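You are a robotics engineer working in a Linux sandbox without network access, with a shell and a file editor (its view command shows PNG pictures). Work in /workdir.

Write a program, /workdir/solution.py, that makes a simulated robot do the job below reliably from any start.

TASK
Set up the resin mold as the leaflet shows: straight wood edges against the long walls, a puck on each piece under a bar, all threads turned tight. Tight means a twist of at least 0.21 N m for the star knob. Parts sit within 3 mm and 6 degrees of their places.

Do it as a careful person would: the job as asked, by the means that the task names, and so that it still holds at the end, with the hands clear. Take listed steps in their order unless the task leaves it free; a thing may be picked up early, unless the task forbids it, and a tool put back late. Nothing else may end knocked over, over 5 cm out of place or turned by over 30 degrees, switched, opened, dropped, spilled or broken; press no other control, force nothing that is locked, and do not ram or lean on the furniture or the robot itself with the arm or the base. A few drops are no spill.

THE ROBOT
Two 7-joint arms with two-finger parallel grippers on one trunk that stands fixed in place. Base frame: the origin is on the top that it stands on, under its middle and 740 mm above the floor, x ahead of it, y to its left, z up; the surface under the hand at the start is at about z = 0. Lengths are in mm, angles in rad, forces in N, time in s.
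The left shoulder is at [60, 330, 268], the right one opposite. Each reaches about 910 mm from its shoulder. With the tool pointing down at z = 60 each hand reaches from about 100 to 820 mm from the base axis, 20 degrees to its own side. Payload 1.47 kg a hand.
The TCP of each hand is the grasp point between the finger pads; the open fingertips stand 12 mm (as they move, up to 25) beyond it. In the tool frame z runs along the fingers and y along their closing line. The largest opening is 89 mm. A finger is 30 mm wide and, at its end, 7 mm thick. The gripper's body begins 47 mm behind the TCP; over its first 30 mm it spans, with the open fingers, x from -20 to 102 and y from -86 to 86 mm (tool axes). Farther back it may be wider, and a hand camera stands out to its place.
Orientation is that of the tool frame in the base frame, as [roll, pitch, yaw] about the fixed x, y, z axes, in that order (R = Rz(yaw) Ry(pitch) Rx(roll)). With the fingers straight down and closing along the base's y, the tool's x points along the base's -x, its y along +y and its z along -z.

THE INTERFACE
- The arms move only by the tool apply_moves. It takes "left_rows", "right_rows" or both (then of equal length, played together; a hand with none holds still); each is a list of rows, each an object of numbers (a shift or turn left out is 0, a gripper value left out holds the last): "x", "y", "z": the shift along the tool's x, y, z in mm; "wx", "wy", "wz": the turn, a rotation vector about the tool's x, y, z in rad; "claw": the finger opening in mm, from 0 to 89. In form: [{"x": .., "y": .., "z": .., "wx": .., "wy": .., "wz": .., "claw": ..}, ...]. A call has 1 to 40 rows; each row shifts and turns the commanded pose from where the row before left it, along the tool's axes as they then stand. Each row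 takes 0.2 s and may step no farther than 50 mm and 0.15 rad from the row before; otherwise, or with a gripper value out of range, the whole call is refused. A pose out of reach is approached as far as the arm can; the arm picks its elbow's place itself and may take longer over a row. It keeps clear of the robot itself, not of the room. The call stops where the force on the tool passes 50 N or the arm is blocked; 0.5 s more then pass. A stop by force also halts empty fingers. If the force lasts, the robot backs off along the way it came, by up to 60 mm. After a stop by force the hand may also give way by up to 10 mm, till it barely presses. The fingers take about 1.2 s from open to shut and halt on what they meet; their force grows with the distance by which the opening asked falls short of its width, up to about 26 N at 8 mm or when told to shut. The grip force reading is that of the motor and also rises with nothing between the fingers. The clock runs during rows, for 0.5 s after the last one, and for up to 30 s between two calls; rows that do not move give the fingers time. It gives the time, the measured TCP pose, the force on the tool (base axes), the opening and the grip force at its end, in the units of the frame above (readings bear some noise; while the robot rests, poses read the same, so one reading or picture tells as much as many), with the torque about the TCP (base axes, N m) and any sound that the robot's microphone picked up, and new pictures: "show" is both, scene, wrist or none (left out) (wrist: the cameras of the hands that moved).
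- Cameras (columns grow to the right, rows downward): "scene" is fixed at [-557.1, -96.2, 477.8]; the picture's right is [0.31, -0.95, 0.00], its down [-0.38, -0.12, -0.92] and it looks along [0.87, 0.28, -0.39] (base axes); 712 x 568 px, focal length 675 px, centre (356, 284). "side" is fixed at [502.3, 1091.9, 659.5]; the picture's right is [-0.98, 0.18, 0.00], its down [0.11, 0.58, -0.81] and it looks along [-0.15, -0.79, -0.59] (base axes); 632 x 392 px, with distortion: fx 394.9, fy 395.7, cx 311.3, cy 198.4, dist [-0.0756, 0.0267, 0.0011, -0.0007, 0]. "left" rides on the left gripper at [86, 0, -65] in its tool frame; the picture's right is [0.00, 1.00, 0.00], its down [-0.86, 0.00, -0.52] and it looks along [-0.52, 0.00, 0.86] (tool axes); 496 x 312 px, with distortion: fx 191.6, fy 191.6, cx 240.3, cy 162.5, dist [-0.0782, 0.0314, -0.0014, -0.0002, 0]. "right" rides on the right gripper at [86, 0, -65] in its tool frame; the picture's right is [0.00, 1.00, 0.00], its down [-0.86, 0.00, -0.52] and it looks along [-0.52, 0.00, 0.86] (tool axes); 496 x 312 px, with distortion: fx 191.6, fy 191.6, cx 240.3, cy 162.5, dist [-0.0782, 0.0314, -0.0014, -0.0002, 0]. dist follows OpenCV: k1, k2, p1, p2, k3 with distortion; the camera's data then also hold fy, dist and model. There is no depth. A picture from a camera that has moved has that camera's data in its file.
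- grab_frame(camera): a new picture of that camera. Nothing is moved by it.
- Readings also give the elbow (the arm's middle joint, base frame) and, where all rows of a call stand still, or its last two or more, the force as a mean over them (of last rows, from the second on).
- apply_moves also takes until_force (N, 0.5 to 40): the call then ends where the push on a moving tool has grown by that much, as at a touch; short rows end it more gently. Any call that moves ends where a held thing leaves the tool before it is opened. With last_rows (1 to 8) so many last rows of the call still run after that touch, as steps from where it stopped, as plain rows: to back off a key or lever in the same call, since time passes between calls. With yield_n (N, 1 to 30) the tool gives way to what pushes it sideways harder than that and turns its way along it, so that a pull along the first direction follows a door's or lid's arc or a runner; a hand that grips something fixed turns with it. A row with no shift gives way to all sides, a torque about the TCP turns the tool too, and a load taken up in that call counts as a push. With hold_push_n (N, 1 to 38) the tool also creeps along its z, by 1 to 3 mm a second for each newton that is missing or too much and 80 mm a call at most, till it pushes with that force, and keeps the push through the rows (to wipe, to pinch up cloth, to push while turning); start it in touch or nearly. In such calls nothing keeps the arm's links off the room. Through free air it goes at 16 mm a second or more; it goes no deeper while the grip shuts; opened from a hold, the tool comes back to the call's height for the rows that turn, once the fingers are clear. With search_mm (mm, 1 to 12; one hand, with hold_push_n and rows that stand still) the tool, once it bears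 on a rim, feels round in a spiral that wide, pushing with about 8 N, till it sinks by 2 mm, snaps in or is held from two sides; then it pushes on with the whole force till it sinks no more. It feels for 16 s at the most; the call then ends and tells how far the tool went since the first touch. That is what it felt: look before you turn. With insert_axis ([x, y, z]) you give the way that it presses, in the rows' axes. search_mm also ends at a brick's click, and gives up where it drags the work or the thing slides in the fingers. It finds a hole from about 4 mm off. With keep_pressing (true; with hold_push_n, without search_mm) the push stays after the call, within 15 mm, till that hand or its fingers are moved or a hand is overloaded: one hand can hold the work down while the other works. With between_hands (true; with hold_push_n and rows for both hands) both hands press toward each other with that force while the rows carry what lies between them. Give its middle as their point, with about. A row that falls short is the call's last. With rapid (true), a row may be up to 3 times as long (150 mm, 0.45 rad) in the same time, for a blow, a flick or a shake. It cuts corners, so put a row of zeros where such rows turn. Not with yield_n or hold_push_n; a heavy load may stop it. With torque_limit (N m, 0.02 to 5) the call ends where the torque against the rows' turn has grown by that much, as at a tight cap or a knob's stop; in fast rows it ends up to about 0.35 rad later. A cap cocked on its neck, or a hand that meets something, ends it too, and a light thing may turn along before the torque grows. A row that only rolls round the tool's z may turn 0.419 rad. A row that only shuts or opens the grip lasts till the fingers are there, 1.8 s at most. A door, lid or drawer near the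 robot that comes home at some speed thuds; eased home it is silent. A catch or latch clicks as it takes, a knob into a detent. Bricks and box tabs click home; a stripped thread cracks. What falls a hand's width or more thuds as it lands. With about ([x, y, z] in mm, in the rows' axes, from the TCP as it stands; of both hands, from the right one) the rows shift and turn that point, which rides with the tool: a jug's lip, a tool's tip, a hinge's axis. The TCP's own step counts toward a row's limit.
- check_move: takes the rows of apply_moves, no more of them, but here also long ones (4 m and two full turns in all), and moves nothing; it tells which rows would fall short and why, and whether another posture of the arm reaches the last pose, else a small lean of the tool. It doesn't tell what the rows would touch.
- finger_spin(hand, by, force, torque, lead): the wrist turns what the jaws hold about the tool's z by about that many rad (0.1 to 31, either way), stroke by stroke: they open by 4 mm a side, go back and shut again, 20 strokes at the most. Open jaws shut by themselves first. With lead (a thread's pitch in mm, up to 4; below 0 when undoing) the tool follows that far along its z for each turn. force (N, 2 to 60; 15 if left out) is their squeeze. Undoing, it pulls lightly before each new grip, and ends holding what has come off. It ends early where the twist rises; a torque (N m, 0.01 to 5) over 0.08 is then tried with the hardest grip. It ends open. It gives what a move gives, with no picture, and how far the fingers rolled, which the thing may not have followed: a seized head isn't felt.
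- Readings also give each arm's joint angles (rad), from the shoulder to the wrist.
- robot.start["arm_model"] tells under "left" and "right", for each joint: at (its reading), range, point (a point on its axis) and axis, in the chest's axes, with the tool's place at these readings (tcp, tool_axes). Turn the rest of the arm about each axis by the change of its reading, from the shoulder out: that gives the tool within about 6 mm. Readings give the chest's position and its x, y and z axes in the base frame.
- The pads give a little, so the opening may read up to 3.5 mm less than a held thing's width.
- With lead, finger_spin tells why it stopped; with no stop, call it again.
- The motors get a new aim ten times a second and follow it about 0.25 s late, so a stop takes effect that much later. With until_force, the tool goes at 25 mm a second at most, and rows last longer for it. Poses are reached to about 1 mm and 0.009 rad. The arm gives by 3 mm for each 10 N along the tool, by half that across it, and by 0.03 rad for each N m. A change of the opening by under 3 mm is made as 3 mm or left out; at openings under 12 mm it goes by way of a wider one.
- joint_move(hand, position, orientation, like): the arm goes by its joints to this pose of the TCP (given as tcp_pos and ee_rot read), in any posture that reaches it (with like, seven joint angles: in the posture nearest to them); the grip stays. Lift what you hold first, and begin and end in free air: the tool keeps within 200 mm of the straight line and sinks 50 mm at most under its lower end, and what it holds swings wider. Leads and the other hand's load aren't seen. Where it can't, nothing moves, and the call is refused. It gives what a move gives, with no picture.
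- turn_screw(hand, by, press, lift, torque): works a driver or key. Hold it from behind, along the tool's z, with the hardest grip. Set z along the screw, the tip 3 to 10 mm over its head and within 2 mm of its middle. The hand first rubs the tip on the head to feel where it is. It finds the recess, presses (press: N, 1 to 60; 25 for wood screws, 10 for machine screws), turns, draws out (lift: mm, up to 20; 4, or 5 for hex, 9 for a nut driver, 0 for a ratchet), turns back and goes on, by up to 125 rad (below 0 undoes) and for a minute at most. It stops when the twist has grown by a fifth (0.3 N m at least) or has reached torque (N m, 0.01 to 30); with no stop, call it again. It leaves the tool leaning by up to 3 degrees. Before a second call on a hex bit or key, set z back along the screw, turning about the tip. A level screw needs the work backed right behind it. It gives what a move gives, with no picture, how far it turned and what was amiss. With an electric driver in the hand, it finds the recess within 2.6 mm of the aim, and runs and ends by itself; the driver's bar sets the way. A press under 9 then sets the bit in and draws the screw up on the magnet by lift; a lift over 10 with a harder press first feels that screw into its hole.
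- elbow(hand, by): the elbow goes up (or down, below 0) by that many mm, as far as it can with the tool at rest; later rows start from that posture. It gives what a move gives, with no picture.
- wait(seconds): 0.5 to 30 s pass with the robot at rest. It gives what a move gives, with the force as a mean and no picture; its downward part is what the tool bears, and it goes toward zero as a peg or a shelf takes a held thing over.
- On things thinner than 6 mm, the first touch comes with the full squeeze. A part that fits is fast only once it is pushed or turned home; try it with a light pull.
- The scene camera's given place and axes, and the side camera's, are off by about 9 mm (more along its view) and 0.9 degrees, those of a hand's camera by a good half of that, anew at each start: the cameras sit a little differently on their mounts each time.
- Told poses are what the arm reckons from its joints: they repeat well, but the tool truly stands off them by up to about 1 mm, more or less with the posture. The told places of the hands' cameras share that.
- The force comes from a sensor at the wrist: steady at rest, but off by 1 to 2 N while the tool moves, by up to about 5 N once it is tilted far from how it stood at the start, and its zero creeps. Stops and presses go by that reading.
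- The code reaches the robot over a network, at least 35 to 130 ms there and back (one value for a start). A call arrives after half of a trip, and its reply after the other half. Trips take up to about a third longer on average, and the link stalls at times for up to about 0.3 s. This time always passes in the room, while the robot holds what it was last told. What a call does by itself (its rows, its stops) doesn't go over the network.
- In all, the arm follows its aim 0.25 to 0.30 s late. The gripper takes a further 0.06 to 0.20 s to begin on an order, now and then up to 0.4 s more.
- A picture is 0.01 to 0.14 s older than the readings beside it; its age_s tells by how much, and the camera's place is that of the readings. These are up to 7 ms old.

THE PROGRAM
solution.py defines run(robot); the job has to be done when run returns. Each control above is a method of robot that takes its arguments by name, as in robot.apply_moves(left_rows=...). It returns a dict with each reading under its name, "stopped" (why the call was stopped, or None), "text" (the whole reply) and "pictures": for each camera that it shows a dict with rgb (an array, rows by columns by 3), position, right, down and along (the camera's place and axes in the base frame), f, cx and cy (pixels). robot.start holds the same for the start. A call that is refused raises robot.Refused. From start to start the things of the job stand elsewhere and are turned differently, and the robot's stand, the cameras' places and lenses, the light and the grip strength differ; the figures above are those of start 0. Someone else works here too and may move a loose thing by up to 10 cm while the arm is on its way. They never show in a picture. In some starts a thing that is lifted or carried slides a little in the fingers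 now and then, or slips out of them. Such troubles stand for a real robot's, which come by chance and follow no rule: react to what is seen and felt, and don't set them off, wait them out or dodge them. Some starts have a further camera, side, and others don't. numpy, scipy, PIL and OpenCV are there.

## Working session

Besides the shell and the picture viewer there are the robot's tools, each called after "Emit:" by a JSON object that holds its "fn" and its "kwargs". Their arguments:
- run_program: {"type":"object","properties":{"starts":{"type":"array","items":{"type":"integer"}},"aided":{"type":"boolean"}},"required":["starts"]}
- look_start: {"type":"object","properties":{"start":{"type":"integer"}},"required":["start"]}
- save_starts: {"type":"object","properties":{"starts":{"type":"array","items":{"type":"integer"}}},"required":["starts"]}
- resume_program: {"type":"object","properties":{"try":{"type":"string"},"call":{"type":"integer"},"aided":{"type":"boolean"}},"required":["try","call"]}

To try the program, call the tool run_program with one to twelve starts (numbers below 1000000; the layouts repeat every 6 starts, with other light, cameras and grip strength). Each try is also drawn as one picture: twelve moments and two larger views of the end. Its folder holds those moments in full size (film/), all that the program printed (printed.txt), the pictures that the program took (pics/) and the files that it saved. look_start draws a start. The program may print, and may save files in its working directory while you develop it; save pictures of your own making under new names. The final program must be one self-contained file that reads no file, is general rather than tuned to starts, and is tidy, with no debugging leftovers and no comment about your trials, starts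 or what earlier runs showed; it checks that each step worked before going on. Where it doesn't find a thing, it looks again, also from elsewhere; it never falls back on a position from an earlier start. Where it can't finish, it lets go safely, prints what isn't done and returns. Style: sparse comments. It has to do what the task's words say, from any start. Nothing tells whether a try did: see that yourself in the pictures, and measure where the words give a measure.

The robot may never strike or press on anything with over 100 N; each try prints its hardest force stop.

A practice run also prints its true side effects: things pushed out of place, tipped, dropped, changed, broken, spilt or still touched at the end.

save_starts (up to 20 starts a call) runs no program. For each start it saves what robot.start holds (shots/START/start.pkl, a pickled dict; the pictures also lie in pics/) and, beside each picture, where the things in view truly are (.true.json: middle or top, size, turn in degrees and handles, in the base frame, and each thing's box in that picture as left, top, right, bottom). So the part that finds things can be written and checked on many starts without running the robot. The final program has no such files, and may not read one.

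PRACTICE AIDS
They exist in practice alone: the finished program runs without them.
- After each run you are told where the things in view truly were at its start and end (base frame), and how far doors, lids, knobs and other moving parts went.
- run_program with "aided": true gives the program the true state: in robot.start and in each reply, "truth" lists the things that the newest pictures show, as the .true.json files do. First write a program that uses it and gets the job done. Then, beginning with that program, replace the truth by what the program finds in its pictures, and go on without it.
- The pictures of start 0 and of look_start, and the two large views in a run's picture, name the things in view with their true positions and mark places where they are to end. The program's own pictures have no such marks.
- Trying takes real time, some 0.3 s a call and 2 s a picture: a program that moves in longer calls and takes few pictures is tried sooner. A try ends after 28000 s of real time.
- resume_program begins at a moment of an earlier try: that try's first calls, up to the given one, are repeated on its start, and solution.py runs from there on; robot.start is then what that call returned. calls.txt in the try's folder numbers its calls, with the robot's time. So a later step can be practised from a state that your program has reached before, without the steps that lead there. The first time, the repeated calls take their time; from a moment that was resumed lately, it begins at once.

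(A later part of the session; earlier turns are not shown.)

```bash
cd /workdir && cat src/m5_arm.py
```

```text
# ---------------------------------------------------------------- arms

AXES = ("x", "y", "z", "wx", "wy", "wz")
SWEEP = np.array([1, 1, 0.7, 0.7, 0.5, 0.5, 0.2])  # how far each joint moves the arm
HOVER = 105.0  # height of a carried part's underside, and of empty fingertips
BARRED = 999.0  # cost of a posture that is not to be tried again


def tool_pose(p, yaw, tilt=0.0):
    """Fingers down, the camera toward yaw and raised by tilt."""
    return frame(rz(yaw) @ DOWN @ ry(tilt), p)


class Arm:
    def __init__(self, robot, name):
        self.robot, self.name = robot, name
        self.chain = Chain(robot.start, name)
        self.mount = np.zeros(6)
        self.bias = np.zeros(3)  # of the read position, against that told with pictures
        self.green = np.array([115.0, 140.0, 112.0])
        self.world = self.other = self.held = self.in_hand = self.grip = None
        self.shunned = []  # postures that led to trouble
        self.read(robot.start)

    def read(self, reply, expected=None):
        """Takes in the readings. The aim is an estimate of the commanded pose, from which rows count."""
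        self.q = np.array(reply[f"{self.name}_joint angles"])
        self.pose = frame(Rot.from_euler("xyz", reply[f"{self.name}_ee_rot"]).as_matrix(),
                          reply[f"{self.name}_tcp_pos"] - self.bias)
        miss = np.zeros(6) if expected is None else between(self.pose, expected)
        self.aim = self.pose @ twist(miss / 2 * (norm(miss[:3]) < 3))
        self.opening = float(np.clip(reply[f"{self.name}_gripper_width"], 0, OPEN))
        self.force = np.array(reply[f"{self.name}_wrist_force"])
        if self.held and (self.opening < self.grip - 5 or "left the tool" in str(reply["stopped"])):
            part, self.held = self.held, None
            part.sure = False
            raise Trouble(f"the {part.kind.name} slipped out")
        return reply

    # Planning

    def hand_gap(self, T, opening, skip=()):
        balls = hand_balls(opening)
        P = apply(T, balls[:, :3])
        return (np.minimum(self.world.distance(P, skip), self.world.body_distance(P)) - balls[:, 3]).min()

    def outer_balls(self, wide=False):
        opening = OPEN if wide and not self.held else self.opening
        balls = hand_balls(opening)
        balls = np.r_[balls[balls[:, 3] > 9], [(0, s * (opening / 2 + 4), z, 16) for s in (1, -1) for z in (8, -15)]]
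        if self.held is None:
            return balls
        kind = self.held.kind
        r = max(kind.half[1], kind.height / 2) * 1.15
        x = np.linspace(-1, 1, 1 + int(kind.half[0] / 12)) * max(kind.half[0] - r / 2, 0) * bool(kind.ways)
        P = apply(self.in_hand, np.c_[x, 0 * x, 0 * x + kind.height / 2])
        return np.r_[balls, np.c_[P, 0 * x + r]]

    def gaps(self, Q, hand=False, other=False):
        """Clearances of the arm's links in each posture; on request also of the hand, and from the other arm."""
        balls = self.outer_balls()
        C, r = self.chain.balls(Q, balls)
        link = np.r_[self.chain.link, np.full(len(balls), 6)]
        free = (link > 0) & (hand | (link < 6))
        world = np.minimum(self.world.distance(C[:, free], (self.held,)), C[:, free, 2]) - r[free]
        gaps = [np.where(mine, world, 999) for mine in (link[free] < 6, link[free] == 6)]
        if hand:
            gaps.append(self.world.body_distance(C[:, link == 6]) - r[link == 6] + 12)
        for near, far in ((link < 2, link > 4), (link == 3, link > 5)):
            gaps.append(ball_gaps(C[:, far], r[far], C[:, near], r[near]))
        if other:
            gaps.append(ball_gaps(C, r, *self.other.chain.balls(self.other.q[None], self.other.outer_balls())))
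        return np.stack([gap.min(1) for gap in gaps], 1)

    def gap(self, Q, hand=False, other=False):
        return self.gaps(Q, hand, other).min(1)

    def apart(self, Q, others):
        """For each posture of the other arm, its least clearance from this arm in the postures Q."""
        C, r = self.chain.balls(Q, self.outer_balls(True))
        D, s = self.other.chain.balls(others, self.other.outer_balls())
        return np.array([ball_gaps(C, r, d[None], s).min() for d in D])

    def parks(self):
        """Free postures with the hand drawn in high, in the sector where the arm is now."""
        turns = np.arange(-2.6, 1.5, 0.25)
        Q = np.array([[self.chain.folded(radius, 325) + [turn, 0, 0, 0, 0, 0, np.clip(self.q[6], -1.5, 1.5)]
                       for radius in (230, 320)] for turn in turns])
        free = self.gap(Q.reshape(-1, 7), True).reshape(-1, 2) > 25
        sectors = ndimage.label(free.any(1))[0]
        x, y, _ = self.pose[:3, 3] - self.chain.shoulder
        own = sectors[np.argmin(abs(turns - self.chain.sign[0] * np.arctan2(y, x)) + 9 * (sectors == 0))]
        return Q[free & (sectors == own)[:, None]]

    def strain(self, Q):
        """Cost of postures that are cramped, near a singularity, behind the mast or far from the present one."""
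        weakest = np.linalg.svd(self.chain.jacobian(Q)[0], compute_uv=False)[:, -1]
        _, elbow, _, tip, _ = self.chain.frames(Q)
        x, y, z = self.chain.shoulder
        behind = (tip[:, 1] / y < 0.3) & (tip[:, 0] < x * tip[:, 1] / y)
        return (3 * np.maximum(0, 0.6 - self.chain.slack(Q)) + 8 * np.maximum(0, 0.3 - weakest)
                + (z + 297 - elbow[:, 2]) / 150 + 0.3 * Q[:, 2] ** 2 + 2 * (Q[:, 5] < 0) + 5 * np.maximum(0, Q[:, 5] - 1.9)
                + 6 * behind + 0.1 * norm(Q - self.q) + self.dread(Q))

    def dread(self, Q):
        return sum(np.where(norm(Q - q) < 0.3, BARRED, 3 * np.exp(-2 * norm(Q - q) ** 2)) for q in self.shunned)

    def trace(self, Q, poses):
        """The postures along straight moves through the poses, and the least clearance on the way."""
        track = [Q]
        for A, B in zip(poses, poses[1:]):
            v = between(A, B)
            for t in np.linspace(0, 1, 2 + int(norm(v[:3]) / 35 + norm(v[3:]) / 0.3))[1:]:
                track.append(self.chain.follow(track[-1], A @ twist(v * t)))
        track = np.array(track)
        gap = self.gap(track.reshape(-1, 7)).reshape(len(track), -1).min(0)
        smooth = (self.chain.slack(track).min(0) > 0.2) & (abs(np.diff(track, axis=0, prepend=Q[None])).max((0, 2)) < 0.45)
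        arrived = norm(self.chain.frames(track[-1])[3] - poses[-1][:3, 3]) < 1
        return track, np.where(smooth & arrived, gap, -99)

    def station(self, poses, other=False):
        """The best posture at poses[0] for going on through the rest, as (cost, track), or None."""
        Q = self.chain.postures(poses[0])
        if not len(Q) or not len(self.chain.postures(poses[-1], 40)):
            return None
        Q = Q[self.chain.frames(Q)[1][:, 2] > 250]
        if not len(Q):
            return None
        gap = self.gap(Q, other=other)
        cost = self.strain(Q) + crowding(gap)
        Q = Q[np.argsort(np.where(gap > 10, cost, np.inf))[:(gap > 10).sum()][:48:4]]
        if not len(Q):
            return None
        track, gap = self.trace(Q, poses)
        cost = np.where(gap > 10, self.strain(Q) + crowding(gap), np.inf)
        return (cost.min(), track[:, cost.argmin()]) if cost.min() < BARRED else None

    def route(self, goal):
        """Postures to pass through on the way to the goal, or None."""
        ends = np.array([self.q, goal])
        floor = self.gaps(ends, True, True) - 3
        tips, axes = self.chain.frames(ends)[3:]
        lowest, highest = min(*tips[:, 2], 140) - 30, max(*tips[:, 2], 400) + 60
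        most_tilt, most_bend = max(axes[:, 2, 2].max() + 0.3, -0.4 if self.held else 0.5), max(*ends[:, 5], 1.9) + 0.2

        def free(Q):
            margin = (floor + 50 * norm((Q[:, None] - ends) * SWEEP)[..., None]).min(1).clip(max=15)
            p, R = self.chain.frames(Q)[3:]
            return ((self.gaps(Q, True, True) > margin).all(1) & (self.chain.slack(Q) > 0.1) & (Q[:, 5] < most_bend)
                    & (R[:, 2, 2] < most_tilt) & (p[:, 2] > lowest) & (p[:, 2] < highest))

        def passable(a, b):
            Q = np.linspace(a, b, 3 + int(26 * abs(b - a) @ SWEEP))
            p = self.chain.frames(Q)[3]
            straight = norm(p - np.linspace(p[0], p[-1], len(p))).max() < 150
            return straight and p[:, 2].min() > min(p[0, 2], p[-1, 2]) - 35 and free(Q[1:-1]).all()

        if passable(*ends):
            return [goal]
        seeds = [ends]
        for _ in range(5):
            seeds.append(np.array([self.chain.follow(q, at(z=50) @ self.chain.pose(q)) for q in seeds[-1]]))
        seeds = np.array(seeds)
        near = np.r_[seeds[1:].reshape(-1, 7), self.samples(seeds, 100, 0.2, np.random.default_rng(0))]
        near = near[free(near)]
        return (shortest(np.r_[ends, near], passable, 60)
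                or shortest(np.r_[ends, self.explore(seeds, free)], passable, 900))

    def samples(self, seeds, count, noise, rng):
        """Postures between those near the start and near the goal, and drawn-in ones."""
        t = rng.uniform(-0.1, 1.1, (count, 7)) * 0.4 + rng.uniform(0, 0.6, (count, 1))
        a, b = (seeds[rng.integers(len(seeds), size=count), k] for k in (0, 1))
        Q = a + t * (b - a)
        for q in Q[::3]:
            q[:6] = self.chain.folded(*rng.uniform((200, 260), (420, 400)))[:6] + np.eye(6)[0] * (q[0] + q[2] * np.cos(q[1]))
        return Q + rng.normal(size=(count, 7)) * rng.uniform(0, noise, (count, 1))

    def explore(self, seeds, free):
        """Grows a tree from each end, and returns the postures along the branches where they meet."""
        rng = np.random.default_rng(1)
        trees = [([q], [0]) for q in seeds[0]]

        def grow(nodes, parents, targets):
            known = np.array(nodes)
            gap = norm((targets[:, None] - known) * SWEEP)
            start, length = gap.argmin(1), gap.min(1)
            t = np.minimum(1, np.arange(1, 15) * 0.04 / (length[:, None] + 1e-9))
            Q = known[start, None] + t[..., None] * (targets - known[start])[:, None]
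            steps = np.cumprod(free(Q.reshape(-1, 7)).reshape(t.shape), 1).sum(1)
            moved = np.nonzero(steps > 1)[0]
            nodes += list(Q[moved, steps[moved] - 1])
            parents += list(start[moved])
            return len(known) + np.arange(len(moved)), moved, t[moved, steps[moved] - 1] == 1

        for turn in range(160):
            own, other = trees[turn % 2], trees[1 - turn % 2]
            fresh = grow(*own, self.samples(seeds, 20, 0.3 + turn / 40, rng))[0]
            for _ in range(4):
                if not len(fresh):
                    break
                tips, moved, met = grow(*other, np.array(own[0])[fresh])
                fresh = fresh[moved]
                if met.any():
                    way = []
                    for (nodes, parents), i in ((own, fresh[met][0]), (other, tips[met][0])):
                        while i:
                            way += list(np.linspace(nodes[i], nodes[parents[i]], 2, endpoint=False))
                            i = parents[i]
                    return np.array(way)
        return np.zeros((0, 7))

    # Moving

    @contextmanager
    def at_risk(self, q):
        """The posture is shunned from now on, unless the block ends well."""
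        self.shunned.append(q)
        yield
        self.shunned.pop()

    def call(self, control, **arguments):
        try:
            return getattr(self.robot, control)(**arguments)
        except self.robot.Refused as error:
            raise Trouble(f"{control} was refused: {error}") from error

    def rows(self, rows, **options):
        reply = self.call("apply_moves", **{f"{self.name}_rows": rows}, **options)
        expected = reduce(np.matmul, [twist([row.get(k, 0) for k in AXES]) for row in rows], self.aim)
        self.read(reply, None if reply["stopped"] else expected)
        return reply

    def steps(self, poses, size):
        rows = []
        for A, B, step in zip((self.aim, *poses), poses, np.broadcast_to(size, len(poses))):
            v = between(A, B)
            count = max(1, int(np.ceil(max(norm(v[:3]) / step, norm(v[3:]) / 0.12))))
            v /= count
            rows += [dict(zip(AXES, [*Rot.from_rotvec(-i * v[3:]).apply(v[:3]).tolist(), *v[3:].tolist()]))
                     for i in range(count)]
        return rows

    def reaches(self, *poses):
        return "fall short" not in self.call("check_move", **{f"{self.name}_rows": self.steps(poses, 20)})["text"]

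    def move(self, *poses, size=25.0, **options):
        """Goes straight through the poses, in steps of the given sizes; returns why it stopped early, or None."""
        rows = self.steps(poses, size)
        for i in range(0, len(rows), 40):
            stopped = self.rows(rows[i:i + 40], **options)["stopped"]
            if stopped:
                return stopped
        return None

    def glide(self, *poses, size=25.0, **options):
        stopped = self.move(*poses, size=size, **options)
        if stopped or norm(between(self.pose, poses[-1])[:3]) > 4:
            raise Trouble(f"the {self.name} arm did not arrive: {stopped}")

    def rise(self):
        missing = HOVER - (self.aim @ at(z=reach_of_tips(self.opening)))[2, 3]
        if missing > 5:
            self.glide(raised(self.aim, min(10, missing / 2)), raised(self.aim, missing), size=(5, 15))

    def claw(self, opening):
        self.rows([{"claw": float(opening)}, {}])

    def travel(self, goal):
        if (goal == self.q).all():
            return
        with self.at_risk(goal):
            for _ in range(3):
                for q in self.route(goal) or ():
                    self.swing(q)
                    if abs(self.q - q).max() > 0.35:
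                        break
                if norm(between(self.pose, self.chain.pose(goal)) * [1, 1, 1, 100, 100, 100]) < 5:
                    return
            raise Trouble(f"the {self.name} arm finds no free way")

    def swing(self, q, splits=2):
        """A joint move. Close to the robot itself those are refused; there the hand goes in short straight moves."""
        T = self.chain.pose(q)
        try:
            reply = self.robot.joint_move(hand=self.name, position=T[:3, 3].tolist(), like=q.tolist(),
                                          orientation=Rot.from_matrix(T[:3, :3]).as_euler("xyz").tolist())
        except self.robot.Refused as error:
            if splits:
                self.swing((self.q + q) / 2, splits - 1)
                self.swing(q, splits - 1)
            elif self.trace(self.q[None], [self.aim, T])[1][0] > 8 and self.reaches(T):
                self.glide(T)
            else:
                raise Trouble(f"the {self.name} arm cannot go on: {error}") from error
            return
        if self.read(reply)["stopped"]:
            raise Trouble(f"the {self.name} arm was stopped: {reply['stopped']}")

    def look(self):
        view = View(self.rows([{}], show="wrist")["pictures"][self.name], self)
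        self.bias += 0.3 * (self.pose - view.tool)[:3, 3]
        return view


def crowding(gap):
    return (np.maximum(0, 50 - gap) / 20) ** 2


def shortest(Q, passable, budget):
    """The shortest way from Q[0] to Q[1] over the other postures; only promising steps are checked."""
    length = norm((Q[:, None] - Q) * SWEEP)
    length = 0.3 + length + 0.15 * length ** 2
    checked = {}
    while len(checked) < budget:
        parent = dijkstra(length, indices=0, return_predecessors=True)[1]
        if parent[1] < 0:
            break
        path = [1]
        while path[0]:
            path.insert(0, parent[path[0]])
        for i, j in zip(path, path[1:]):
            if (i, j) not in checked:
                checked[i, j] = passable(Q[i], Q[j])
            if not checked[i, j]:
                length[i, j] = length[j, i] = 0
                break
        else:
            return list(Q[path[1:]])
    return None
```

```bash
cd /workdir && sed -n 1,380p src/m6_job.py
```

```text
# ---------------------------------------------------------------- grasps

THREAD = 6.5  # way of a knob from where its thread takes to its seat, in as many turns
TORQUE = 0.32  # N m
WOOD_GAP = 18.0  # room for a finger between a wall and a piece of wood
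PUSH_GAP = 18.0  # from a part to the middle of the shut fingers, as they come down beside it
ENTRY = {LONG: STUD_TOP, CROSS: 55, WALNUT: 55, MAPLE: 55, PUCK: 55, BAR: STUD_TOP, KNOB: STUD_TOP}

# Per kind: offset of the best grip, heights of the fingertips above its underside, greatest tilt for fitting it.
GRIPS = {LONG: (0, (18, 27), 0.3), CROSS: (0, (18, 27), 0.3), WALNUT: (10, (11,), 0.3), MAPLE: (-10, (11,), 0.3),
         PUCK: (0, (3.5, 2), 0.6), BAR: (0, (2,), 0.3), KNOB: (0, (6,), 0)}


class Grasp:
    """A tool pose in a part's frame."""

    def __init__(self, kind, offset, flip, tilt, low, play):
        middle, lows, most_tilt = GRIPS[kind]
        y = kind.points[abs(kind.points[:, 0] - middle - offset) < 15, 1]
        self.width = np.ptp(y) + 2 * (kind is KNOB)
        self.opening = self.width + 2 * play
        tips = (middle + offset, (y.max() + y.min()) / 2, low + 15 * np.sin(abs(tilt)))
        self.pose = tool_pose(tips, flip, tilt) @ at(z=-reach_of_tips(self.width))
        self.holds = kind.ways or tips[2] - offset * np.tan(tilt) < kind.height - 3.5
        self.fits = 0 <= tilt <= most_tilt and abs(offset) <= 0.26 * kind.half[0]
        self.cost = 4 * abs(offset) / kind.half[0] + 4 * abs(tilt) + (low != lows[0]) + (6 - play) / 3


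def grasps(kind):
    offsets = np.array([0, -0.125, 0.125, -0.25, 0.25, -0.45, 0.45]) * kind.half[0] * (1 if kind.ways else 2.3)
    if kind in WOOD:
        offsets = np.r_[offsets[:3], np.array([-34, -20, 20, 34]) - GRIPS[kind][0]]
    flips = (0, np.pi) if kind.ways == 1 else (0,)
    options = itertools.product(offsets, flips, (0, 0.26, 0.52, 0.75, -0.35, -0.52), GRIPS[kind][1], (6, 3))
    return sorted((g for g in (Grasp(kind, *option) for option in options) if g.holds), key=lambda g: g.cost)


def pushes(kind, heading):
    """Costs and tool poses that set the shut fingers behind a part, to push it that way in its own frame."""
    P = lifted(kind.inside, 0) @ rz(heading)
    steady = np.ptp(P[:, 0]) > 17 and not kind.foot
    for aside, flip, tilt in itertools.product((0, -6, 6, -11, 11), (1, -1), (0, 0.3, 0.52, -0.35, -0.52)):
        tips = P[:, 0].min() - 2 - PUSH_GAP, P[:, 1].mean() + aside, 3 + 15 * np.sin(abs(tilt))
        grip = at(yaw=heading) @ tool_pose(tips, flip * np.pi / 2, tilt) @ at(z=-reach_of_tips(0))
        if steady and tips[2] < kind.height - 4:
            yield 4 * abs(tilt) + abs(aside) / 5, grip


def finishing_grips(kind):
    """Costs and tool poses about a knob on its stud, or about a piece of wood together with its wall."""
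    if kind is KNOB:
        return [(0, turn @ tool_pose((0, 0, 9 + reach_of_tips(31)), 0)) for turn in kind.turns()]
    return [(4 * tilt, tool_pose((GRIPS[kind][0], -LONG.half[1], 17 + 15 * np.sin(tilt)), flip, tilt)
             @ at(z=-reach_of_tips(OPEN))) for flip in (0, np.pi) for tilt in (0, 0.26)]


def sweep(q):
    """The postures of a wrist that turns a knob."""
    return [np.r_[q[:6], turn] for turn in np.linspace(-2.5, 2.5, 6)]


class Stop:
    """Where a hand takes or leaves a part: the part's pose and the arm's postures from above it down to it."""

    def __init__(self, cost, pose, track, thing):
        self.cost, self.pose, self.track, self.thing = cost, pose, track, thing


def cheapest(stops):
    return min(filter(None, stops), key=lambda s: s.cost, default=None)


# ---------------------------------------------------------------- the job

class Job:
    def __init__(self, robot):
        self.robot = robot
        self.arms = [Arm(robot, name) for name in ("left", "right")]
        self.world = World([arm.chain.shoulder for arm in self.arms])
        for arm, other in zip(self.arms, self.arms[::-1]):
            arm.world, arm.other = self.world, other
        self.active = self.arms[0]
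        self.views = []
        self.ways_in = {}
        self.way_back = None
        self.grasps = {kind: grasps(kind) for kind in GRIPS}

    # Getting about

    def parking(self, arm, postures, later=()):
        """Where the other arm may wait while this one goes through the postures, the best place first."""
        other = arm.other
        way = np.concatenate([np.linspace(a, b, 5) for a, b in zip([arm.q, *postures, *later], [*postures, *later])])
        Q = np.r_[other.q[None], other.parks()]
        moving = np.arange(len(Q)) > 0
        outside = np.maximum(0, -self.world.lookup(self.world.inset, other.chain.frames(Q)[3], -200))
        needed, now = arm.apart(np.array(postures), Q), arm.apart(arm.q[None], Q)
        cost = (crowding(arm.apart(way, Q) / 3) + 2 * crowding(needed) + outside / 100
                + 0.3 * norm(Q - other.q) + (crowding(other.gap(Q, True)) + 1 + other.dread(Q)) * moving)
        return [Q[i] for i in np.argsort(cost) if needed[i] > 17 and (now[i] > 25 or not i)]

    def go(self, arm, postures, later=(), retreat=True):
        """Brings the arm to the first posture, with room for the rest and, if it can be had, for the later ones."""
        other, goal = arm.other, postures[0]
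        for park in self.parking(arm, postures, later)[:4]:
            was, other.q = other.q, park
            possible = arm.route(goal)
            other.q = was
            if possible and ((park == was).all() or other.route(park)):
                other.travel(park)
                self.active = arm
                return arm.travel(goal)
        for park in self.parking(other, [other.q])[1:2] if retreat else ():
            arm.travel(park)
            return self.go(arm, postures, later, False)
        arm.shunned.append(goal)
        raise Trouble(f"the {arm.name} arm finds no free way")

    def visit(self, options, parking=True):
        """Brings a hand to the cheapest of the (cost, arm, pose) options that it can reach."""
        best = None
        for cost, arm, T in sorted(options, key=lambda o: o[0]):
            if best and cost > best[0] - 0.5:
                break
            found = arm.station([T], other=not parking) if arm.hand_gap(T, arm.opening) > 25 else None
            if found and arm.gap(found[1], True, not parking)[0] > 20 and (not best or cost + found[0] < best[0]):
                best = cost + found[0], arm, found[1][0]
        if best is None:
            raise Trouble("there is no free pose to look from")
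        if parking:
            self.go(best[1], [best[2]])
        else:
            best[1].travel(best[2])
        return best[1]

    # Looking

    def look(self, arm):
        self.views.append(arm.look())
        return self.views[-1]

    def look_at(self, point, distance=280, arms=None, heading=None):
        options = []
        for arm, yaw, tilt, far in itertools.product(
                arms or self.arms, np.arange(12) * np.pi / 6, (0.5, 0.25, 0, -0.25), (1, 1.3)):
            R = tool_pose((0, 0, 0), yaw, tilt)
            camera = R @ CAMERA
            T = frame(R[:3, :3], np.r_[point[:2], 10] - camera[:3, 3] - far * distance * camera[:3, 2])
            aside = 0 if heading is None else 3 * (1 - np.cos(yaw - heading))
            options.append((4 * (0.5 - tilt) + 4 * (far - 1) + aside + (arm is not self.active), arm, T))
        return self.look(self.visit(options))

    def look_around(self, headings, spot):
        """Pictures from above everything, over table that has been seen."""
        for yaw, arm in itertools.product(headings, self.arms):
            self.world.map_table(self.views)
            side = np.sign(arm.chain.shoulder[1])
            places = grid((200, -80), (500, 400), 40).reshape(-1, 2)
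            try:
                self.visit([(norm(p - spot) / 40, arm, tool_pose((p[0], side * p[1], 330), -side * yaw))
                            for p in places], parking=False)
            except Trouble:
                continue
            self.look(arm)

    def survey(self):
        world = self.world
        for arm in self.arms:
            self.views.append(View(self.robot.start["pictures"][arm.name], arm))
            arm.claw(OPEN)
            if arm.pose[2, 3] < 325:
                arm.glide(raised(arm.pose, 330 - arm.pose[2, 3]))
        for spot in ((320, 160), (440, 80), (240, 280)):
            self.look_around(np.radians([150, 60, -30, -120]), spot)
            found = detect(self.views, BASE, ((-100, -900), (1000, 900)), lambda P: P[..., 2] < 0)
            if found and found[0][0] > 1.2:
                world.base = calibrate(self.views, found[0][1], self.arms)[0]
                world.leaflet = find_leaflet(self.views, world.base)
                if world.leaflet is not None:
                    break
        else:
            raise Trouble("the base or the leaflet was not found")
        if world.base[:2, 1] @ world.leaflet[:2, 1] < 0:
            world.base = world.base @ at(yaw=np.pi)
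        self.update_parts()
        for arm in self.arms:
            for k, distance in enumerate((215, 260, 215, 260)):
                try:
                    self.look_at(world.base[:3, 3], distance, [arm], yaw_of(world.base) + k * np.pi / 2)
                except Trouble:
                    continue
        world.base = calibrate(self.views, world.base, self.arms)[0]
        self.take_stock()

    def update_parts(self):
        """Keeps the parts that are certain, and seeks the others in the pictures at hand."""
        world = self.world
        world.parts = [p for p in world.parts if p.sure]
        if world.surveying:
            world.map_table(self.views)
        inside = world.cells[world.inset > 0]
        hints = []
        for kind, slots in STEPS:
            missing = len(slots) - sum(p.kind is kind for p in world.parts)
            for score, T in detect(self.views, kind, (inside.min(0), inside.max(0)), world.taken) if missing else ():
                if missing and score > 0.9 and world.taken(apply(T, lifted(kind.inside, 1))).mean() < 0.15:
                    world.parts.append(self.settle(kind, T))
                    missing -= 1
                elif missing:
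                    hints.append(T[:2, 3])
        if world.surveying:
            world.map_clutter(self.views)
        return hints

    def settle(self, kind, T):
        """A detection refined in its best pictures."""
        def quality(view):
            return view.closeness(T[:2, 3]) * np.prod(shares(view, kind, T))

        views = sorted(self.views, key=quality)[-3:]
        T = right_way_round(views, kind, T)
        return Part(kind, slide_pose(views, kind, T, (3, 2, 2))[0], quality(views[-1]) > 0.4)

    def take_stock(self, near=None):
        """Looks until every part has been seen from close by."""
        world, tried = self.world, []
        total = sum(len(slots) for _, slots in STEPS)
        for _ in range(30):
            hints = self.update_parts()
            spots = [p.pose[:2, 3] for p in world.parts if not p.sure]
            if len(world.parts) < total:
                cells = world.cells[::12, ::12][world.inset[::12, ::12] > 40]
                cells = cells[np.min([norm(cells - s[:2]) for s in world.shoulders], 0) < 850]
                spots += hints + sorted(cells, key=lambda c: norm(c - (world.base[:2, 3] if near is None else near)))
            spots = [s for s in spots if all(norm(s - t) > 110 for t in tried)]
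            if not spots:
                break
            group = [p.pose[:2, 3] for p in world.parts if not p.sure and norm(p.pose[:2, 3] - spots[0]) < 200]
            tried.append((spots[0] + np.mean(group + spots[:1], 0)) / 2)
            try:
                self.look_at(tried[-1])
            except Trouble:
                continue
        for part in world.parts:
            part.sure = True
        world.surveying = False

    # Planning

    def stop(self, arm, grip, pose, opening, thing, skip, extra=()):
        """Plans the way down to a grip on a part at the pose; extra tool poses must be reached afterwards."""
        T = pose @ grip
        if norm(T[:2, 3] - arm.chain.shoulder[:2]) > 950 or not len(arm.chain.postures(T, 40)):
            return None
        rise = HOVER - pose[2, 3]
        gap = min(arm.hand_gap(raised(T, h), opening, skip) for h in np.r_[0, 10, np.linspace(20, rise, 5)])
        if gap < 1 or arm.hand_gap(raised(T, rise), OPEN, skip) < 3:
            return None
        found = arm.station([raised(T, rise), T, *extra])
        if not found:
            return None
        cost, track = found
        near = norm(T[:2, 3] - arm.other.chain.shoulder[:2]) < 480
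        apart = arm.apart(track[::2], arm.other.parks()).max(initial=0) if near else 99
        return Stop(cost + max(0, 5 - gap) / 2 + crowding(apart), pose, track, thing) if apart > 20 else None

    def take_stop(self, arm, grasp, parts):
        return cheapest(self.stop(arm, grasp.pose, p.pose @ turn, grasp.opening, p, (p,))
                        for p in parts for turn in p.kind.turns())

    def leave_stop(self, arm, grasp, kind, slots):
        """The best way to one of the slots; remembered until something moves."""
        if (arm, grasp) not in self.ways_in:
            skip = [p for p in self.world.parts if p.kind is kind and not p.done]
            self.ways_in[arm, grasp] = cheapest(
                self.stop(arm, grasp.pose, self.world.base @ slot @ at(y=WOOD_GAP * (kind in WOOD)) @ turn,
                          grasp.width + 5, slot, skip) for slot in slots for turn in kind.turns())
        return self.ways_in[arm, grasp]

    def direct_plan(self, kind, parts, slots):
        """The cheapest way for one hand to take one of the parts straight to one of the slots."""
        best = None
        for grasp, arm in itertools.product(self.grasps[kind], self.arms):
            if best and grasp.cost > best[0] - 4:
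                break
            leave = grasp.fits and self.leave_stop(arm, grasp, kind, slots)
            take = leave and self.take_stop(arm, grasp, parts)
            if take:
                cost = grasp.cost + take.cost + leave.cost + (arm is not self.active)
                if not best or cost < best[0]:
                    best = cost, arm, grasp, take, leave
        return best

    def plan_from(self, part, pose, slots):
        was, part.pose = part.pose, pose
        plan = self.direct_plan(part.kind, [part], slots)
        part.pose = was
        return plan

    def free_spots(self, part):
        """Poses on bare table with room for the hand all round, the handiest first."""
        world, kind = self.world, part.kind
        cells = world.cells[::3, ::3][(world.inset[::3, ::3] > 50) & (world.cells[::3, ::3, 0] > 60)]
        reach = np.array([norm(cells - s[:2]) for s in world.shoulders])
        cost = (norm(cells - part.pose[:2, 3]) + norm(cells - world.base[:2, 3])) / 400 + (np.maximum(0, abs(reach - 470) - 170).sum(0)) / 150
        ground = lifted(world.cells, 5)
        room = np.minimum(world.distance(ground, (part,)), world.inset)
        spots = []
        for yaw in np.arange(0, 2 * np.pi, np.pi / 6) if kind.ways else [0]:
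            outline = lifted(rim(rectangle(*2 * kind.half), 12)[0], 0) @ rz(yaw).T
            least = world.lookup(room, lifted(cells, 0)[:, None] + outline, 0).min(1)
            turn = 0.3 * (1 - np.cos(yaw - yaw_of(part.pose)))
            spots += [(c + turn + max(0, 60 - g) / 30, at(*p, 0, yaw)) for c, g, p in zip(cost, least, cells) if g > 28]
        return [T for _, T in sorted(spots, key=lambda s: s[0])]

    def fetch_plan(self, kind, parts, slots):
        """A way to move one of the parts to a spot from which it can go straight to a slot."""
        spots, best = {}, None
        takes = [(grasp, arm, self.take_stop(arm, grasp, [part]))
                 for grasp, arm, part in itertools.product(self.grasps[kind], self.arms, parts)]
        for grasp, arm, take in sorted((t for t in takes if t[2]), key=lambda t: t[0].cost + t[2].cost)[:12]:
            part, tested = take.thing, []
            if part not in spots:
                spots[part] = self.free_spots(part)
            for spot in spots[part][:600]:
                if len(tested) == 4 or (best and grasp.cost + take.cost > best[0] - 9.5):
                    break
                if any(norm(between(spot, T) * [1, 1, 1, 0, 0, 60]) < 70 for T in tested):
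                    continue
                leave = cheapest(self.stop(arm, grasp.pose, spot @ turn, grasp.opening, None, (part,))
                                 for turn in kind.turns())
                if leave:
                    tested.append(spot)
                    onward = self.plan_from(part, spot, slots)
                    cost = onward and grasp.cost + take.cost + leave.cost + onward[0]
                    if onward and (not best or cost < best[0]):
                        best = cost, arm, grasp, take, leave
        return best

    def push_plan(self, kind, parts, slots):
        """A way to push one of the parts along the table to where a hand has room to take it."""
        world, hand_gap, shifts = self.world, self.active.hand_gap, []
        headings = np.linspace(0, 2 * np.pi, 4 if kind.ways else 16, endpoint=False)
        for part, heading, length in itertools.product(parts, headings, (30, 60, 90)):
            shift = length * part.pose[:3, :3] @ rz(heading)[:, 0]
            P = apply(part.pose, lifted(kind.points, 5)) + np.linspace(0, 1, 9)[:, None, None] * shift
            room = np.minimum(world.distance(P, (part,)), world.lookup(world.inset, P, 0)).min(1)
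            if room.min() > min(room[0], 6) - 4:
                gain = min(room[-1], 30) + min(world.body_distance(P[-1]).min(), 90) / 2
                shifts.append((gain, part, heading, shift))
        plans = []
        for gain, part, heading, shift in sorted(shifts, key=lambda s: -s[0]):
            options, stroke = [], shift + (PUSH_GAP - 10) * unit(shift)
            for (cost, grip), arm in itertools.product(pushes(kind, heading), self.arms):
                way = [at(*stroke * t) @ part.pose @ grip for t in (0, 0.25, 0.5, 0.75, 1)]
                if min(hand_gap(T, 0, (part,)) for T in way) > 2:
                    stop = self.stop(arm, grip, part.pose, 0, part, (part,), [way[-1], raised(way[-1], HOVER)])
                    options += [(cost + stop.cost - gain / 5, arm, grip, stop, stroke)] if stop else []
            if options:
                plans.append(min(options, key=lambda o: o[0]))
                if self.plan_from(part, at(*shift) @ part.pose, slots):
                    return plans[-1]
            if len(plans) == 6:
                break
        return min(plans, key=lambda o: o[0], default=None)

    # Handling

    def confirm(self, part, view):
        """Measures a loose part anew; anything unexpected is trouble."""
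        kind = part.kind
        T, count = slide_pose([view], kind, part.pose, (8, 4, 2, 2))
        if shares(view, kind, T)[1] < 0.7 or count < 10:
            part.sure = False
            raise Trouble(f"the {kind.name} is not where it was")
        part.pose = T
        return T
```

```bash
cd /workdir && sed -n 380,720p src/m6_job.py
```

```text
    def approach(self, arm, grip, opening, stop, later=()):
        """Brings the hand close over a loose part, with the opening given; returns the grip's pose on the part."""
        part = stop.thing
        turn = inv(part.pose) @ stop.pose
        self.go(arm, stop.track, later)
        if arm.opening < OPEN - 4:
            arm.claw(OPEN)
        view = self.look(arm)
        T = self.confirm(part, view) @ turn @ grip
        if right_way_round([view], part.kind, part.pose) is not part.pose:
            part.pose = part.pose @ at(yaw=np.pi)
            raise Trouble(f"the {part.kind.name} lies the other way round")
        arm.claw(opening)
        with arm.at_risk(stop.track[0]):
            if not arm.reaches(raised(T, 50), T):
                raise Trouble(f"the {arm.name} hand does not get down to the {part.kind.name}")
            arm.glide(raised(T, 50), raised(T, 36))
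        return T

    def take(self, arm, grasp, stop, later):
        part = stop.thing
        turn = inv(part.pose) @ stop.pose
        self.approach(arm, grasp.pose, grasp.opening, stop, later)
        T = self.confirm(part, self.look(arm)) @ turn @ grasp.pose
        with arm.at_risk(stop.track[0]):
            if arm.hand_gap(T, grasp.opening, (part,)) < 0:
                raise Trouble(f"there is no room for the fingers beside the {part.kind.name}")
            arm.glide(raised(T, 28), T, size=4, until_force=6)
            arm.claw(0)
            if not -4.5 < arm.opening - grasp.width < 2.5:
                raise Trouble(f"the {part.kind.name} was not gripped")
        part.pose = part.pose @ turn
        arm.held, arm.in_hand, arm.grip = part, inv(grasp.pose), arm.opening
        self.way_back = grasp, Stop(0, part.pose, stop.track, None)
        arm.glide(raised(T, 10), raised(T, HOVER), size=(5, 25))

    def push(self, arm, grip, stop, stroke):
        part = stop.thing
        T = self.approach(arm, grip, 0, stop)
        with arm.at_risk(stop.track[0]):
            arm.glide(T, size=4, until_force=6)
            arm.glide(at(*stroke) @ T, size=4, until_force=10)
            arm.glide(at(*-8 * unit(stroke)) @ arm.aim)
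            arm.rise()
            arm.claw(OPEN)
        part.sure, self.views = False, []
        self.look(arm)
        self.take_stock(part.pose[:2, 3] + stroke[:2])

    def measure_held(self, arm, view):
        """Corrects the held part's pose in the hand: slightly, unless the picture shows that it slid."""
        kind, expected = arm.held.kind, view.tool @ arm.in_hand
        turns = np.r_[1, 1, 1, np.full(3, bool(kind.ways))]
        axes = expected if abs(arm.in_hand[1, 2]) < 0.7 else expected @ frame(kind.rest(Y)[:3, :3], kind.centre)
        T, count = fit_pose([view], kind, expected, turns * [0.5, 0.4, 0.3, 0.002, 0.002, 0.004], (3, 2, 2), "all", axes)
        slid, more = fit_pose([view], kind, expected, turns * [3, 0.5, 3, 0.004, 0.05, 0.008], (12, 6, 3, 2), "all", axes)
        log("held", between(expected, T), count, between(expected, slid), more)
        moved = more > 1.3 * count + 3 and (kind.ways or norm(between(expected, slid)) > 2)
        arm.in_hand = inv(view.tool) @ (slid if moved else T)

    def measure_mold(self, view):
        """Refits the base and what sits loosely on its studs; tells whether the picture bears that out."""
        world = self.world
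        walls = [p for p in world.parts if p.kind in (LONG, BAR) and p.slot is not None]

        def model(y):
            T = world.base @ twist(y[:6])
            poses = [T @ p.slot @ at(dx, dy, 0, turn) for p, (dx, dy, turn) in zip(walls, y[6:].reshape(-1, 3))]
            return [(view, view.pose, pose) for pose in (T, *poses)]

        sigma = [1, 1, 0.5, 0.001, 0.001, 0.01] + [0.4, 0.4, 0.005] * len(walls)
        x, spread, count = robust_fit(model, len(sigma), [BASE] + [p.kind for p in walls], sigma, (6, 3, 2), "top")
        log("base", x[:6], count, spread[:2])
        if count < 40 or spread[:2].max() > 0.93:
            return False
        world.move_base(world.base @ at(x[0], x[1], 0, x[5]))
        for wall, (dx, dy, turn) in zip(walls, x[6:].reshape(-1, 3)):
            wall.pose = world.base @ wall.slot @ at(dx, dy, 0, turn)
        return True

    def place_of(self, kind, slot):
        """Where a slot is now; cross walls and wood go by the long walls."""
        T = self.world.base @ slot
        if kind not in (CROSS, *WOOD):
            return T
        ends = [apply(p.pose @ inv(p.slot), np.array([slot[0, 3], p.slot[1, 3], 0]))
                for p in self.world.parts if p.kind is LONG]
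        left, right = sorted(apply(inv(self.world.base), np.array(ends)).tolist(), key=lambda p: -p[1])
        x, y, _ = np.add(left, right) / 2
        return self.world.base @ at(x, y, 0, (right[0] - left[0]) / 136) @ at(-slot[0, 3]) @ slot

    def leave(self, arm, grasp, stop):
        """Sets the held part down in its slot, or on the table; where it does not go in, feels round for the place."""
        part, slot = arm.held, stop.thing
        kind, fitting = part.kind, slot is not None
        offset = inv(self.world.base @ slot) @ stop.pose if fitting else None
        entry = ENTRY[kind] - stop.pose[2, 3] if fitting else 0
        screwing = kind is KNOB and fitting
        postures = [*stop.track, *(sweep(stop.track[-1]) if screwing else ())]
        self.go(arm, postures)
        for attempt, nudge in enumerate([(0, 0), (0, 0), *circle(1.2, 6), *circle(2.2, 8)], not fitting):
            view = self.look(arm)
            self.measure_held(arm, view)
            if fitting and not self.measure_mold(view) and not attempt:
                if self.find_mold([arm]) > 4:
                    raise Trouble("the base was moved")
                self.go(arm, postures)
            goal = self.place_of(kind, slot) @ offset if fitting else stop.pose
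            T = goal @ at(*nudge) @ inv(arm.in_hand)
            log("off", between(raised(T, arm.pose[2, 3] - T[2, 3]), arm.pose))
            with arm.at_risk(stop.track[0]):
                if attempt == (not fitting) and not arm.reaches(raised(T, entry + 12), T):
                    raise Trouble(f"the {arm.name} hand does not get down with the {kind.name}")
            arm.move(raised(T, entry + 12), raised(T, entry + 4), size=(5, 2), until_force=6)
            if attempt and self.lower(arm, raised(T, THREAD * screwing)) < (3.5 if screwing else 10):
                break
            if attempt:
                arm.glide(raised(arm.aim, T[2, 3] + entry + 12 - arm.aim[2, 3]), size=8)
        else:
            raise Trouble(f"the {kind.name} did not go in")
        part.pose, part.slot, arm.held = goal, slot, None
        if screwing:
            self.tighten(arm)
        else:
            arm.claw(grasp.width + 5)
        self.inspect(arm, part, kind not in WOOD)

    def inspect(self, arm, part, finished):
        """Rises from a part that was let go, and measures whether it sits where it should."""
        kind = part.kind
        arm.glide(raised(arm.aim, 10), raised(arm.aim, HOVER - part.pose[2, 3]), size=(5, 25))
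        view = self.look(arm)
        if part.slot is None:
            self.confirm(part, view)
            return
        self.measure_mold(view)
        place, turns = self.place_of(kind, part.slot), bool(kind.ways)
        guess = place if finished else part.pose
        T, count = fit_pose([view], kind, guess, [2, 2, 0, 0, 0, 0.03 * turns], (6, 3, 2))
        high = between(guess, fit_pose([view], kind, guess, [1, 1, 3, 0, 0.03, 0.03 * turns], (6, 3, 2), "all")[0])
        off = between(place, T)
        log("free z", high)
        log("left at", off, count, np.array(shares(view, kind, T)))
        # Studs and grooves set the place of the rest, provided that they are down.
        aside = norm(off[:2]) if kind is PUCK else off[1] if kind in WOOD else 0
        error = max(aside, high[2] + abs(high[4]) * kind.half[0] / 2 - 1.5) - 0.4 * part.misfits
        part.done = finished and error < 1.8
        part.pose = place if part.done else T
        if finished and not part.done:
            part.misfits += 1
            log("misfit", error)
            if kind not in (KNOB, *WOOD):
                part.slot = None

    def lower(self, arm, T):
        """Goes down as long as a light push gets it further; tells how far above T it ends."""
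        for force in (5, 8, 10):
            drop = arm.aim[2, 3] - T[2, 3]
            marks = [max(drop - 8, 6), 6, -6] if drop > 6 else [-6]
            arm.move(*[raised(arm.aim, h - drop) for h in marks], size=(1.2, 4, 1.5)[-len(marks):], until_force=force)
            left = arm.pose[2, 3] - T[2, 3]
            log("left", left)
            if left < 2 or left > drop - 0.6 or (left < 10 and force > 5):
                break
        return left

    def finish(self, part):
        """Presses a piece of wood against its wall, or takes hold of a knob again to tighten it."""
        kind, mold = part.kind, [p for p in self.world.parts if p.slot is not None]
        place = self.place_of(kind, part.slot)
        options = [(cost + (arm is not self.active), arm, grip, self.stop(arm, grip, place, OPEN, part, mold))
                   for arm in self.arms for cost, grip in finishing_grips(kind)]
        options = [(cost + stop.cost, arm, grip, stop) for cost, arm, grip, stop in options if stop]
        if not options:
            raise Trouble(f"no hand gets to the {kind.name} on the mold")
        arm, grip, stop = min(options, key=lambda o: o[0])[1:]
        postures = [*stop.track, *(sweep(stop.track[-1]) if kind is KNOB else ())]
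        self.go(arm, postures)
        arm.claw(OPEN if kind in WOOD else 45)
        if not self.measure_mold(self.look(arm)) and self.find_mold([arm]) > 4:
            raise Trouble("the base was moved")
        self.go(arm, postures)
        place = self.place_of(kind, part.slot)
        T = place @ grip
        with arm.at_risk(stop.track[0]):
            if kind is KNOB:
                self.retighten(arm, T)
            else:
                self.pinch(arm, T, between(place, part.pose)[1] * place[:3, 1], kind)
        self.inspect(arm, part, True)

    def pinch(self, arm, T, gap, kind):
        """Sets one finger behind a piece of wood and one outside its wall, and shuts the gap between the two."""
        span = 2 * kind.half[1] + 2 * LONG.half[1]
        start = at(*unit(gap) * max(0, norm(gap) + 3 - (OPEN - span) / 2)) @ T
        arm.glide(raised(start, 55))
        arm.glide(start, size=4, until_force=6)
        arm.move(T, size=2, until_force=10)
        arm.claw(0)
        log("pinch", arm.opening - span, arm.force)
        if not -4.5 < arm.opening - span < 1:
            raise Trouble(f"the {kind.name} does not lie against its wall")
        arm.claw(span + 6)

    def retighten(self, arm, T):
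        arm.glide(raised(T, 30))
        arm.glide(T, size=4, until_force=6)
        arm.read(arm.call("finger_spin", hand=arm.name, by=-2, lead=-1.0))
        arm.claw(0)
        self.tighten(arm)

    def tighten(self, arm):
        """Runs the knob down in long strokes of the wrist, then turns it tight."""
        step, way = np.pi / 8, arm.chain.sign[6]
        for _ in range(int(2.5 * THREAD)):
            count = int((2.5 - way * arm.q[6]) / step)
            if count > 0 and arm.rows([{"wz": step}] * count, torque_limit=0.1)["stopped"]:
                break
            count = int((2.5 + way * arm.q[6]) / step) // 2 * 2
            arm.rows([{"claw": 40.0}, {"z": count / 16}] + [{"wz": -step}] * count + [{"claw": 0.0}, {}])
            log("stroke", arm.pose[:3, 3], arm.q[6], arm.opening, arm.force)
        for _ in range(4):
            reply = arm.read(arm.call("finger_spin", hand=arm.name, by=12, torque=TORQUE, lead=1.0))
            log("spin", arm.pose[:3, 3], reply["stopped"], reply.get("fingers rolled"))
            if "torque asked" in str(reply["stopped"]):
                return
        raise Trouble("the star knob did not get tight")

    def advance(self, kind, slots):
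        """Moves one part of the kind onward."""
        world = self.world
        parts = [p for p in world.parts if p.kind is kind and not p.done]
        for part in parts:
            if part.slot is not None:
                return self.finish(part)
        parts = [p for p in parts if p.pose[2, 3] > 5] or parts
        self.ways_in = {}
        plan = self.direct_plan(kind, parts, slots)
        ways_in = any(self.ways_in.values())
        plan = plan or (ways_in and self.fetch_plan(kind, parts, slots))
        if plan:
            arm, grasp, take, leave = plan[1:]
            log(kind.name, arm.name, take.pose[:2, 3].round(), "->", leave.pose[:2, 3].round(), "slot" if leave.thing is not None else "spot",
                  round(grasp.cost, 1), round(take.cost, 1), round(leave.cost, 1), take.track[-1], leave.track[-1])
            self.take(arm, grasp, take, leave.track[[0, -1]])
            return self.leave(arm, grasp, leave)
        plan = ways_in and self.push_plan(kind, parts, slots)
        if plan:
            log("push plan", plan[0], plan[1].name, plan[3].pose[:2, 3], plan[4][:2], plan[3].track[-1])
            return self.push(*plan[1:])
        for arm in self.arms:
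            arm.shunned.clear()
        raise Trouble(f"no hand can bring a {kind.name} to its place")

    def find_mold(self, arms=None):
        """Seeks the mold about its last place, and tells how far it has moved."""
        world, was = self.world, self.world.base
        view = self.look_at(world.base[:3, 3], 330, arms)
        found = detect([view], BASE, (world.base[:2, 3] - 290, world.base[:2, 3] + 290), lambda P: P[..., 2] < 0, "solid")
        for score, T in found[:1]:
            if T[:2, 0] @ world.base[:2, 0] < 0:
                T = T @ at(yaw=np.pi)
            fits = [fit_pose([view], BASE, guess, [8, 8, 0, 0, 0, 0.05], (8, 4, 2), "top") for guess in (world.base, T)]
            log("mold", score, [f[1] for f in fits], between(world.base, max(fits, key=lambda f: f[1])[0]))
            world.move_base(max(fits, key=lambda f: f[1])[0])
        return norm(between(was, world.base) * [1, 1, 1, 0, 0, 100])

    def recover(self):
        """Puts back what is held, lifts the hand clear, and finds the mold and the parts near the hand anew."""
        arm = self.active
        if arm.held:
            arm.rise()
            self.leave(arm, *self.way_back)
        near = arm.pose[:2, 3]
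        arm.claw(min(OPEN, arm.opening + 5))
        arm.rise()
        arm.claw(OPEN)
        self.views = []
        self.look(arm)
        self.find_mold()
        for part in self.world.parts:
            if part.slot is None and norm(part.pose[:2, 3] - near) < 220:
                part.sure = False
        self.take_stock(near)

    def open_slots(self, slots):
        return [s for s in slots if not any(p.slot is s and p.done for p in self.world.parts)]

    def work(self):
        troubled = False
        for kind, slots in STEPS:
            for arm in self.arms:
                arm.shunned.clear()
            for _ in range(4 * len(slots) + 8):
                if not self.open_slots(slots):
                    break
                try:
                    if troubled:
                        self.recover()
                    troubled = False
                    log("@")
                    self.advance(kind, self.open_slots(slots))
                except (Trouble, ValueError) as trouble:
                    log("trouble", trouble)
                    print(f"Trying again: {trouble}")
                    troubled = True
            if self.open_slots(slots):
                raise Trouble(f"a {kind.name} could not be fitted")

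    def let_go(self):
        """Sets down what is still held, right where it is, and takes the hand clear."""
        arm = self.active
        if arm.held:
            arm.move(raised(arm.aim, -(arm.aim @ arm.in_hand)[2, 3] - 5), size=4, until_force=5)
            arm.held = None
        arm.claw(min(OPEN, arm.opening + 5))
        arm.rise()


def run(robot):
    job = Job(robot)
    try:
        job.survey()
        job.work()
    except (Trouble, ValueError) as trouble:
        print(f"Stopped: {trouble}")
    try:
        job.let_go()
    except Trouble as trouble:
        print(f"The hand may not be clear: {trouble}")
    missing = [f"{len(job.open_slots(slots))} x {kind.name}" for kind, slots in STEPS if job.open_slots(slots)]
    print("Not done: " + ", ".join(missing) if missing else "The mold is set up.")
```

```bash
cd /workdir && cat dev/t_any2.py dev/x_run.py dev/x_one.py tools/build.py tools/ed.py; wc -l dev/p3.py; ls dev tools; du -sh runs; df -h . | tail -1
```

```text
from t_any import *
import glob,re,collections
fits=[]; sol.log=lambda *a: fits.append(a)
out=collections.defaultdict(list); bad=[]
for run in sys.argv[1:]:
    n=min(int(re.search(r'state(\d+)',f)[1]) for f in glob.glob(f'/workdir/runs/{run}/state*.pkl'))
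    job=state.load(vars(sol),None,f'/workdir/runs/{run}/state{n}.pkl'); W=job.world; W.map_fixtures()
    V,_=load(run); V=[v for v in V if not v.ctx or v.ctx['call']<=n]
    for v in V: v.mount=job.arms[v.hand=='right'].mount
    for part in W.parts[::1]:
        k=part.kind; c=apply(part.pose,k.centre)
        good=[v for v in V if v.sees(apply(part.pose,k.skin[:50])).mean()>.9 and v.closeness(c[:2])>.08 and shares(v,k,part.pose)[1]>.6]; views=[]
        for v in sorted(good,key=lambda v:-v.closeness(c[:2])):
            if all(unit(v.pose[:3,3]-c)@unit(w.pose[:3,3]-c)<np.cos(.45) for w in views): views.append(v)
        if len(views)<3: continue
        views=views[:3]; part.sure=False; fits.clear(); t=time.time()
        B=W.ballots(views,part,c[:2]); P=W.traces(B,c[:2]+(30,20)); part.sure=True
        if not len(P): print('no traces',run,k.name); continue
        T=any_pose(B,k,P); votes=tally(B,k,T[None,:3,:3],apply(T,k.centre)[None])[:,0].sum(0)
        g,z=fits[0][2:]; up=g[z>.9].max(); err=norm(apply(T,k.centre)-c); ok=T[2,2]>.9999 and err<4
        out[k.name].append([ok,err,g[z<.9].max()/up,*fits[-1][1:],*(votes/votes.sum()),time.time()-t])
        if not ok: print('BAD',run,k.name,c.round(),T[2,:3],round(err,1),np.round(np.array(g)/up,2),fits[-1]); bad+=[draw(v,k,T,2) for v in views]
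for k,r in out.items():
    r=np.array(r,float); print(k,len(r),'ok',r[:,0].sum()); print('   med',np.median(r[:,1:],0),'\n   max',r[:,1:].max(0),'\n   min',r[:,1:].min(0))
if bad: sheet(bad[:24],'a',6,.7)
_run,_Job=run,Job
def run(robot):
    import sys; sys.path.insert(0,'/workdir/dev')
    from rec import Rec
    import state
    resumed=robot.start['time_s']>0
    robot=Rec(robot); G=globals()
    def say(*a):
        robot.say(*a)
        if a[0]=='@': state.dump(robot.job,G,f'state{robot.n}.pkl')
        if a[0]=='@' and not robot.w.get('told'):
            robot.w['told']=1; robot.say([(p.kind.name,*p.pose[:2,3].round().tolist()) for p in robot.job.world.parts],*[a.mount for a in robot.job.arms])
    def make(r):
        G['Job']=_Job
        if resumed:
            job=state.load(G,r,open('/workdir/dev/resume.txt').read().strip()); _Job.survey=lambda s:None; job.grasps={k:grasps(k) for k in GRIPS}; job.ways_in={}
            for a in job.arms: a.read(r.start)
        else: job=_Job(r)
        r.job=job; return job
    G['log']=say; G['Job']=make
    try: _run(robot)
    finally: robot.save(); print('calls',robot.n,'time',round(robot.t))
_adv=Job.advance
def advance(self,kind,slots,n=[0]):
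    n[0]+=1
    if n[0]>int(open('/workdir/dev/limit.txt').read()): raise KeyboardInterrupt
    return _adv(self,kind,slots)
Job.advance=advance
_run0=run
def run(robot):
    try: _run0(robot)
    except KeyboardInterrupt: pass
import glob,sys
# build.py [extra files appended]; writes solution.py and dev/sol.py (library without extras)
src=''.join(open(f).read() for f in sorted(glob.glob('/workdir/src/m*.py')))
open('/workdir/dev/sol.py','w').write(src)
open('/workdir/solution.py','w').write(src+''.join('\n\n'+open(f).read() for f in sys.argv[1:]))
print(src.count('\n'),'lines')
def sub(f,a,b,n=1):
    f='/workdir/'+f; s=open(f).read(); assert s.count(a)>=1,(f,a); assert n!=1 or s.count(a)==1,(f,a,s.count(a)); open(f,'w').write(s.replace(a,b))
def cut(f,a,b,new):
    """replace from the start of a up to (not including) b"""
    f='/workdir/'+f; s=open(f).read(); assert s.count(a)==1,(a,s.count(a)); i=s.index(a); j=len(s) if b is None else s.index(b,i+1); open(f,'w').write(s[:i]+new+s[j:])
52 dev/p3.py
dev:
__pycache__
a.log
an_probe.py
an_probe2.py
an_probe3.py
an_probe4.py
an_probe5.py
an_ref.py
b.log
bound.pkl
cal0.py
cal_left0.pkl
data.py
fail0.pkl
fail1.pkl
fail2.pkl
fail4.pkl
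fake.py
geo0.py
geo1.py
geo2.py
head.py
kin.py
kin0.py
limit.txt
mini.py
mini2.py
ov.py
ov2.py
p1.py
p2.py
p3.py
q.py
rec.py
resume.txt
room.py
snap
sol.py
state.py
t1.py
t2.py
t3.py
t4.py
t63.py
t_any.py
t_any2.py
t_any3.py
t_bevel.py
t_body.py
t_drag.py
t_kin.py
t_mast.py
t_park.py
t_plan.py
t_puck.py
t_puck2.py
t_ring.py
x_ins.py
x_knob.py
x_lift.py
x_one.py
x_probe.py
x_run.py
x_survey.py

tools:
build.py
ed.py
grid.py
jm.py
mont.py
pics.py
slides.py
stats.py
tr.py
truth.py
7.0G	runs
/dev/vda        252G   12G   70G  14% /
```

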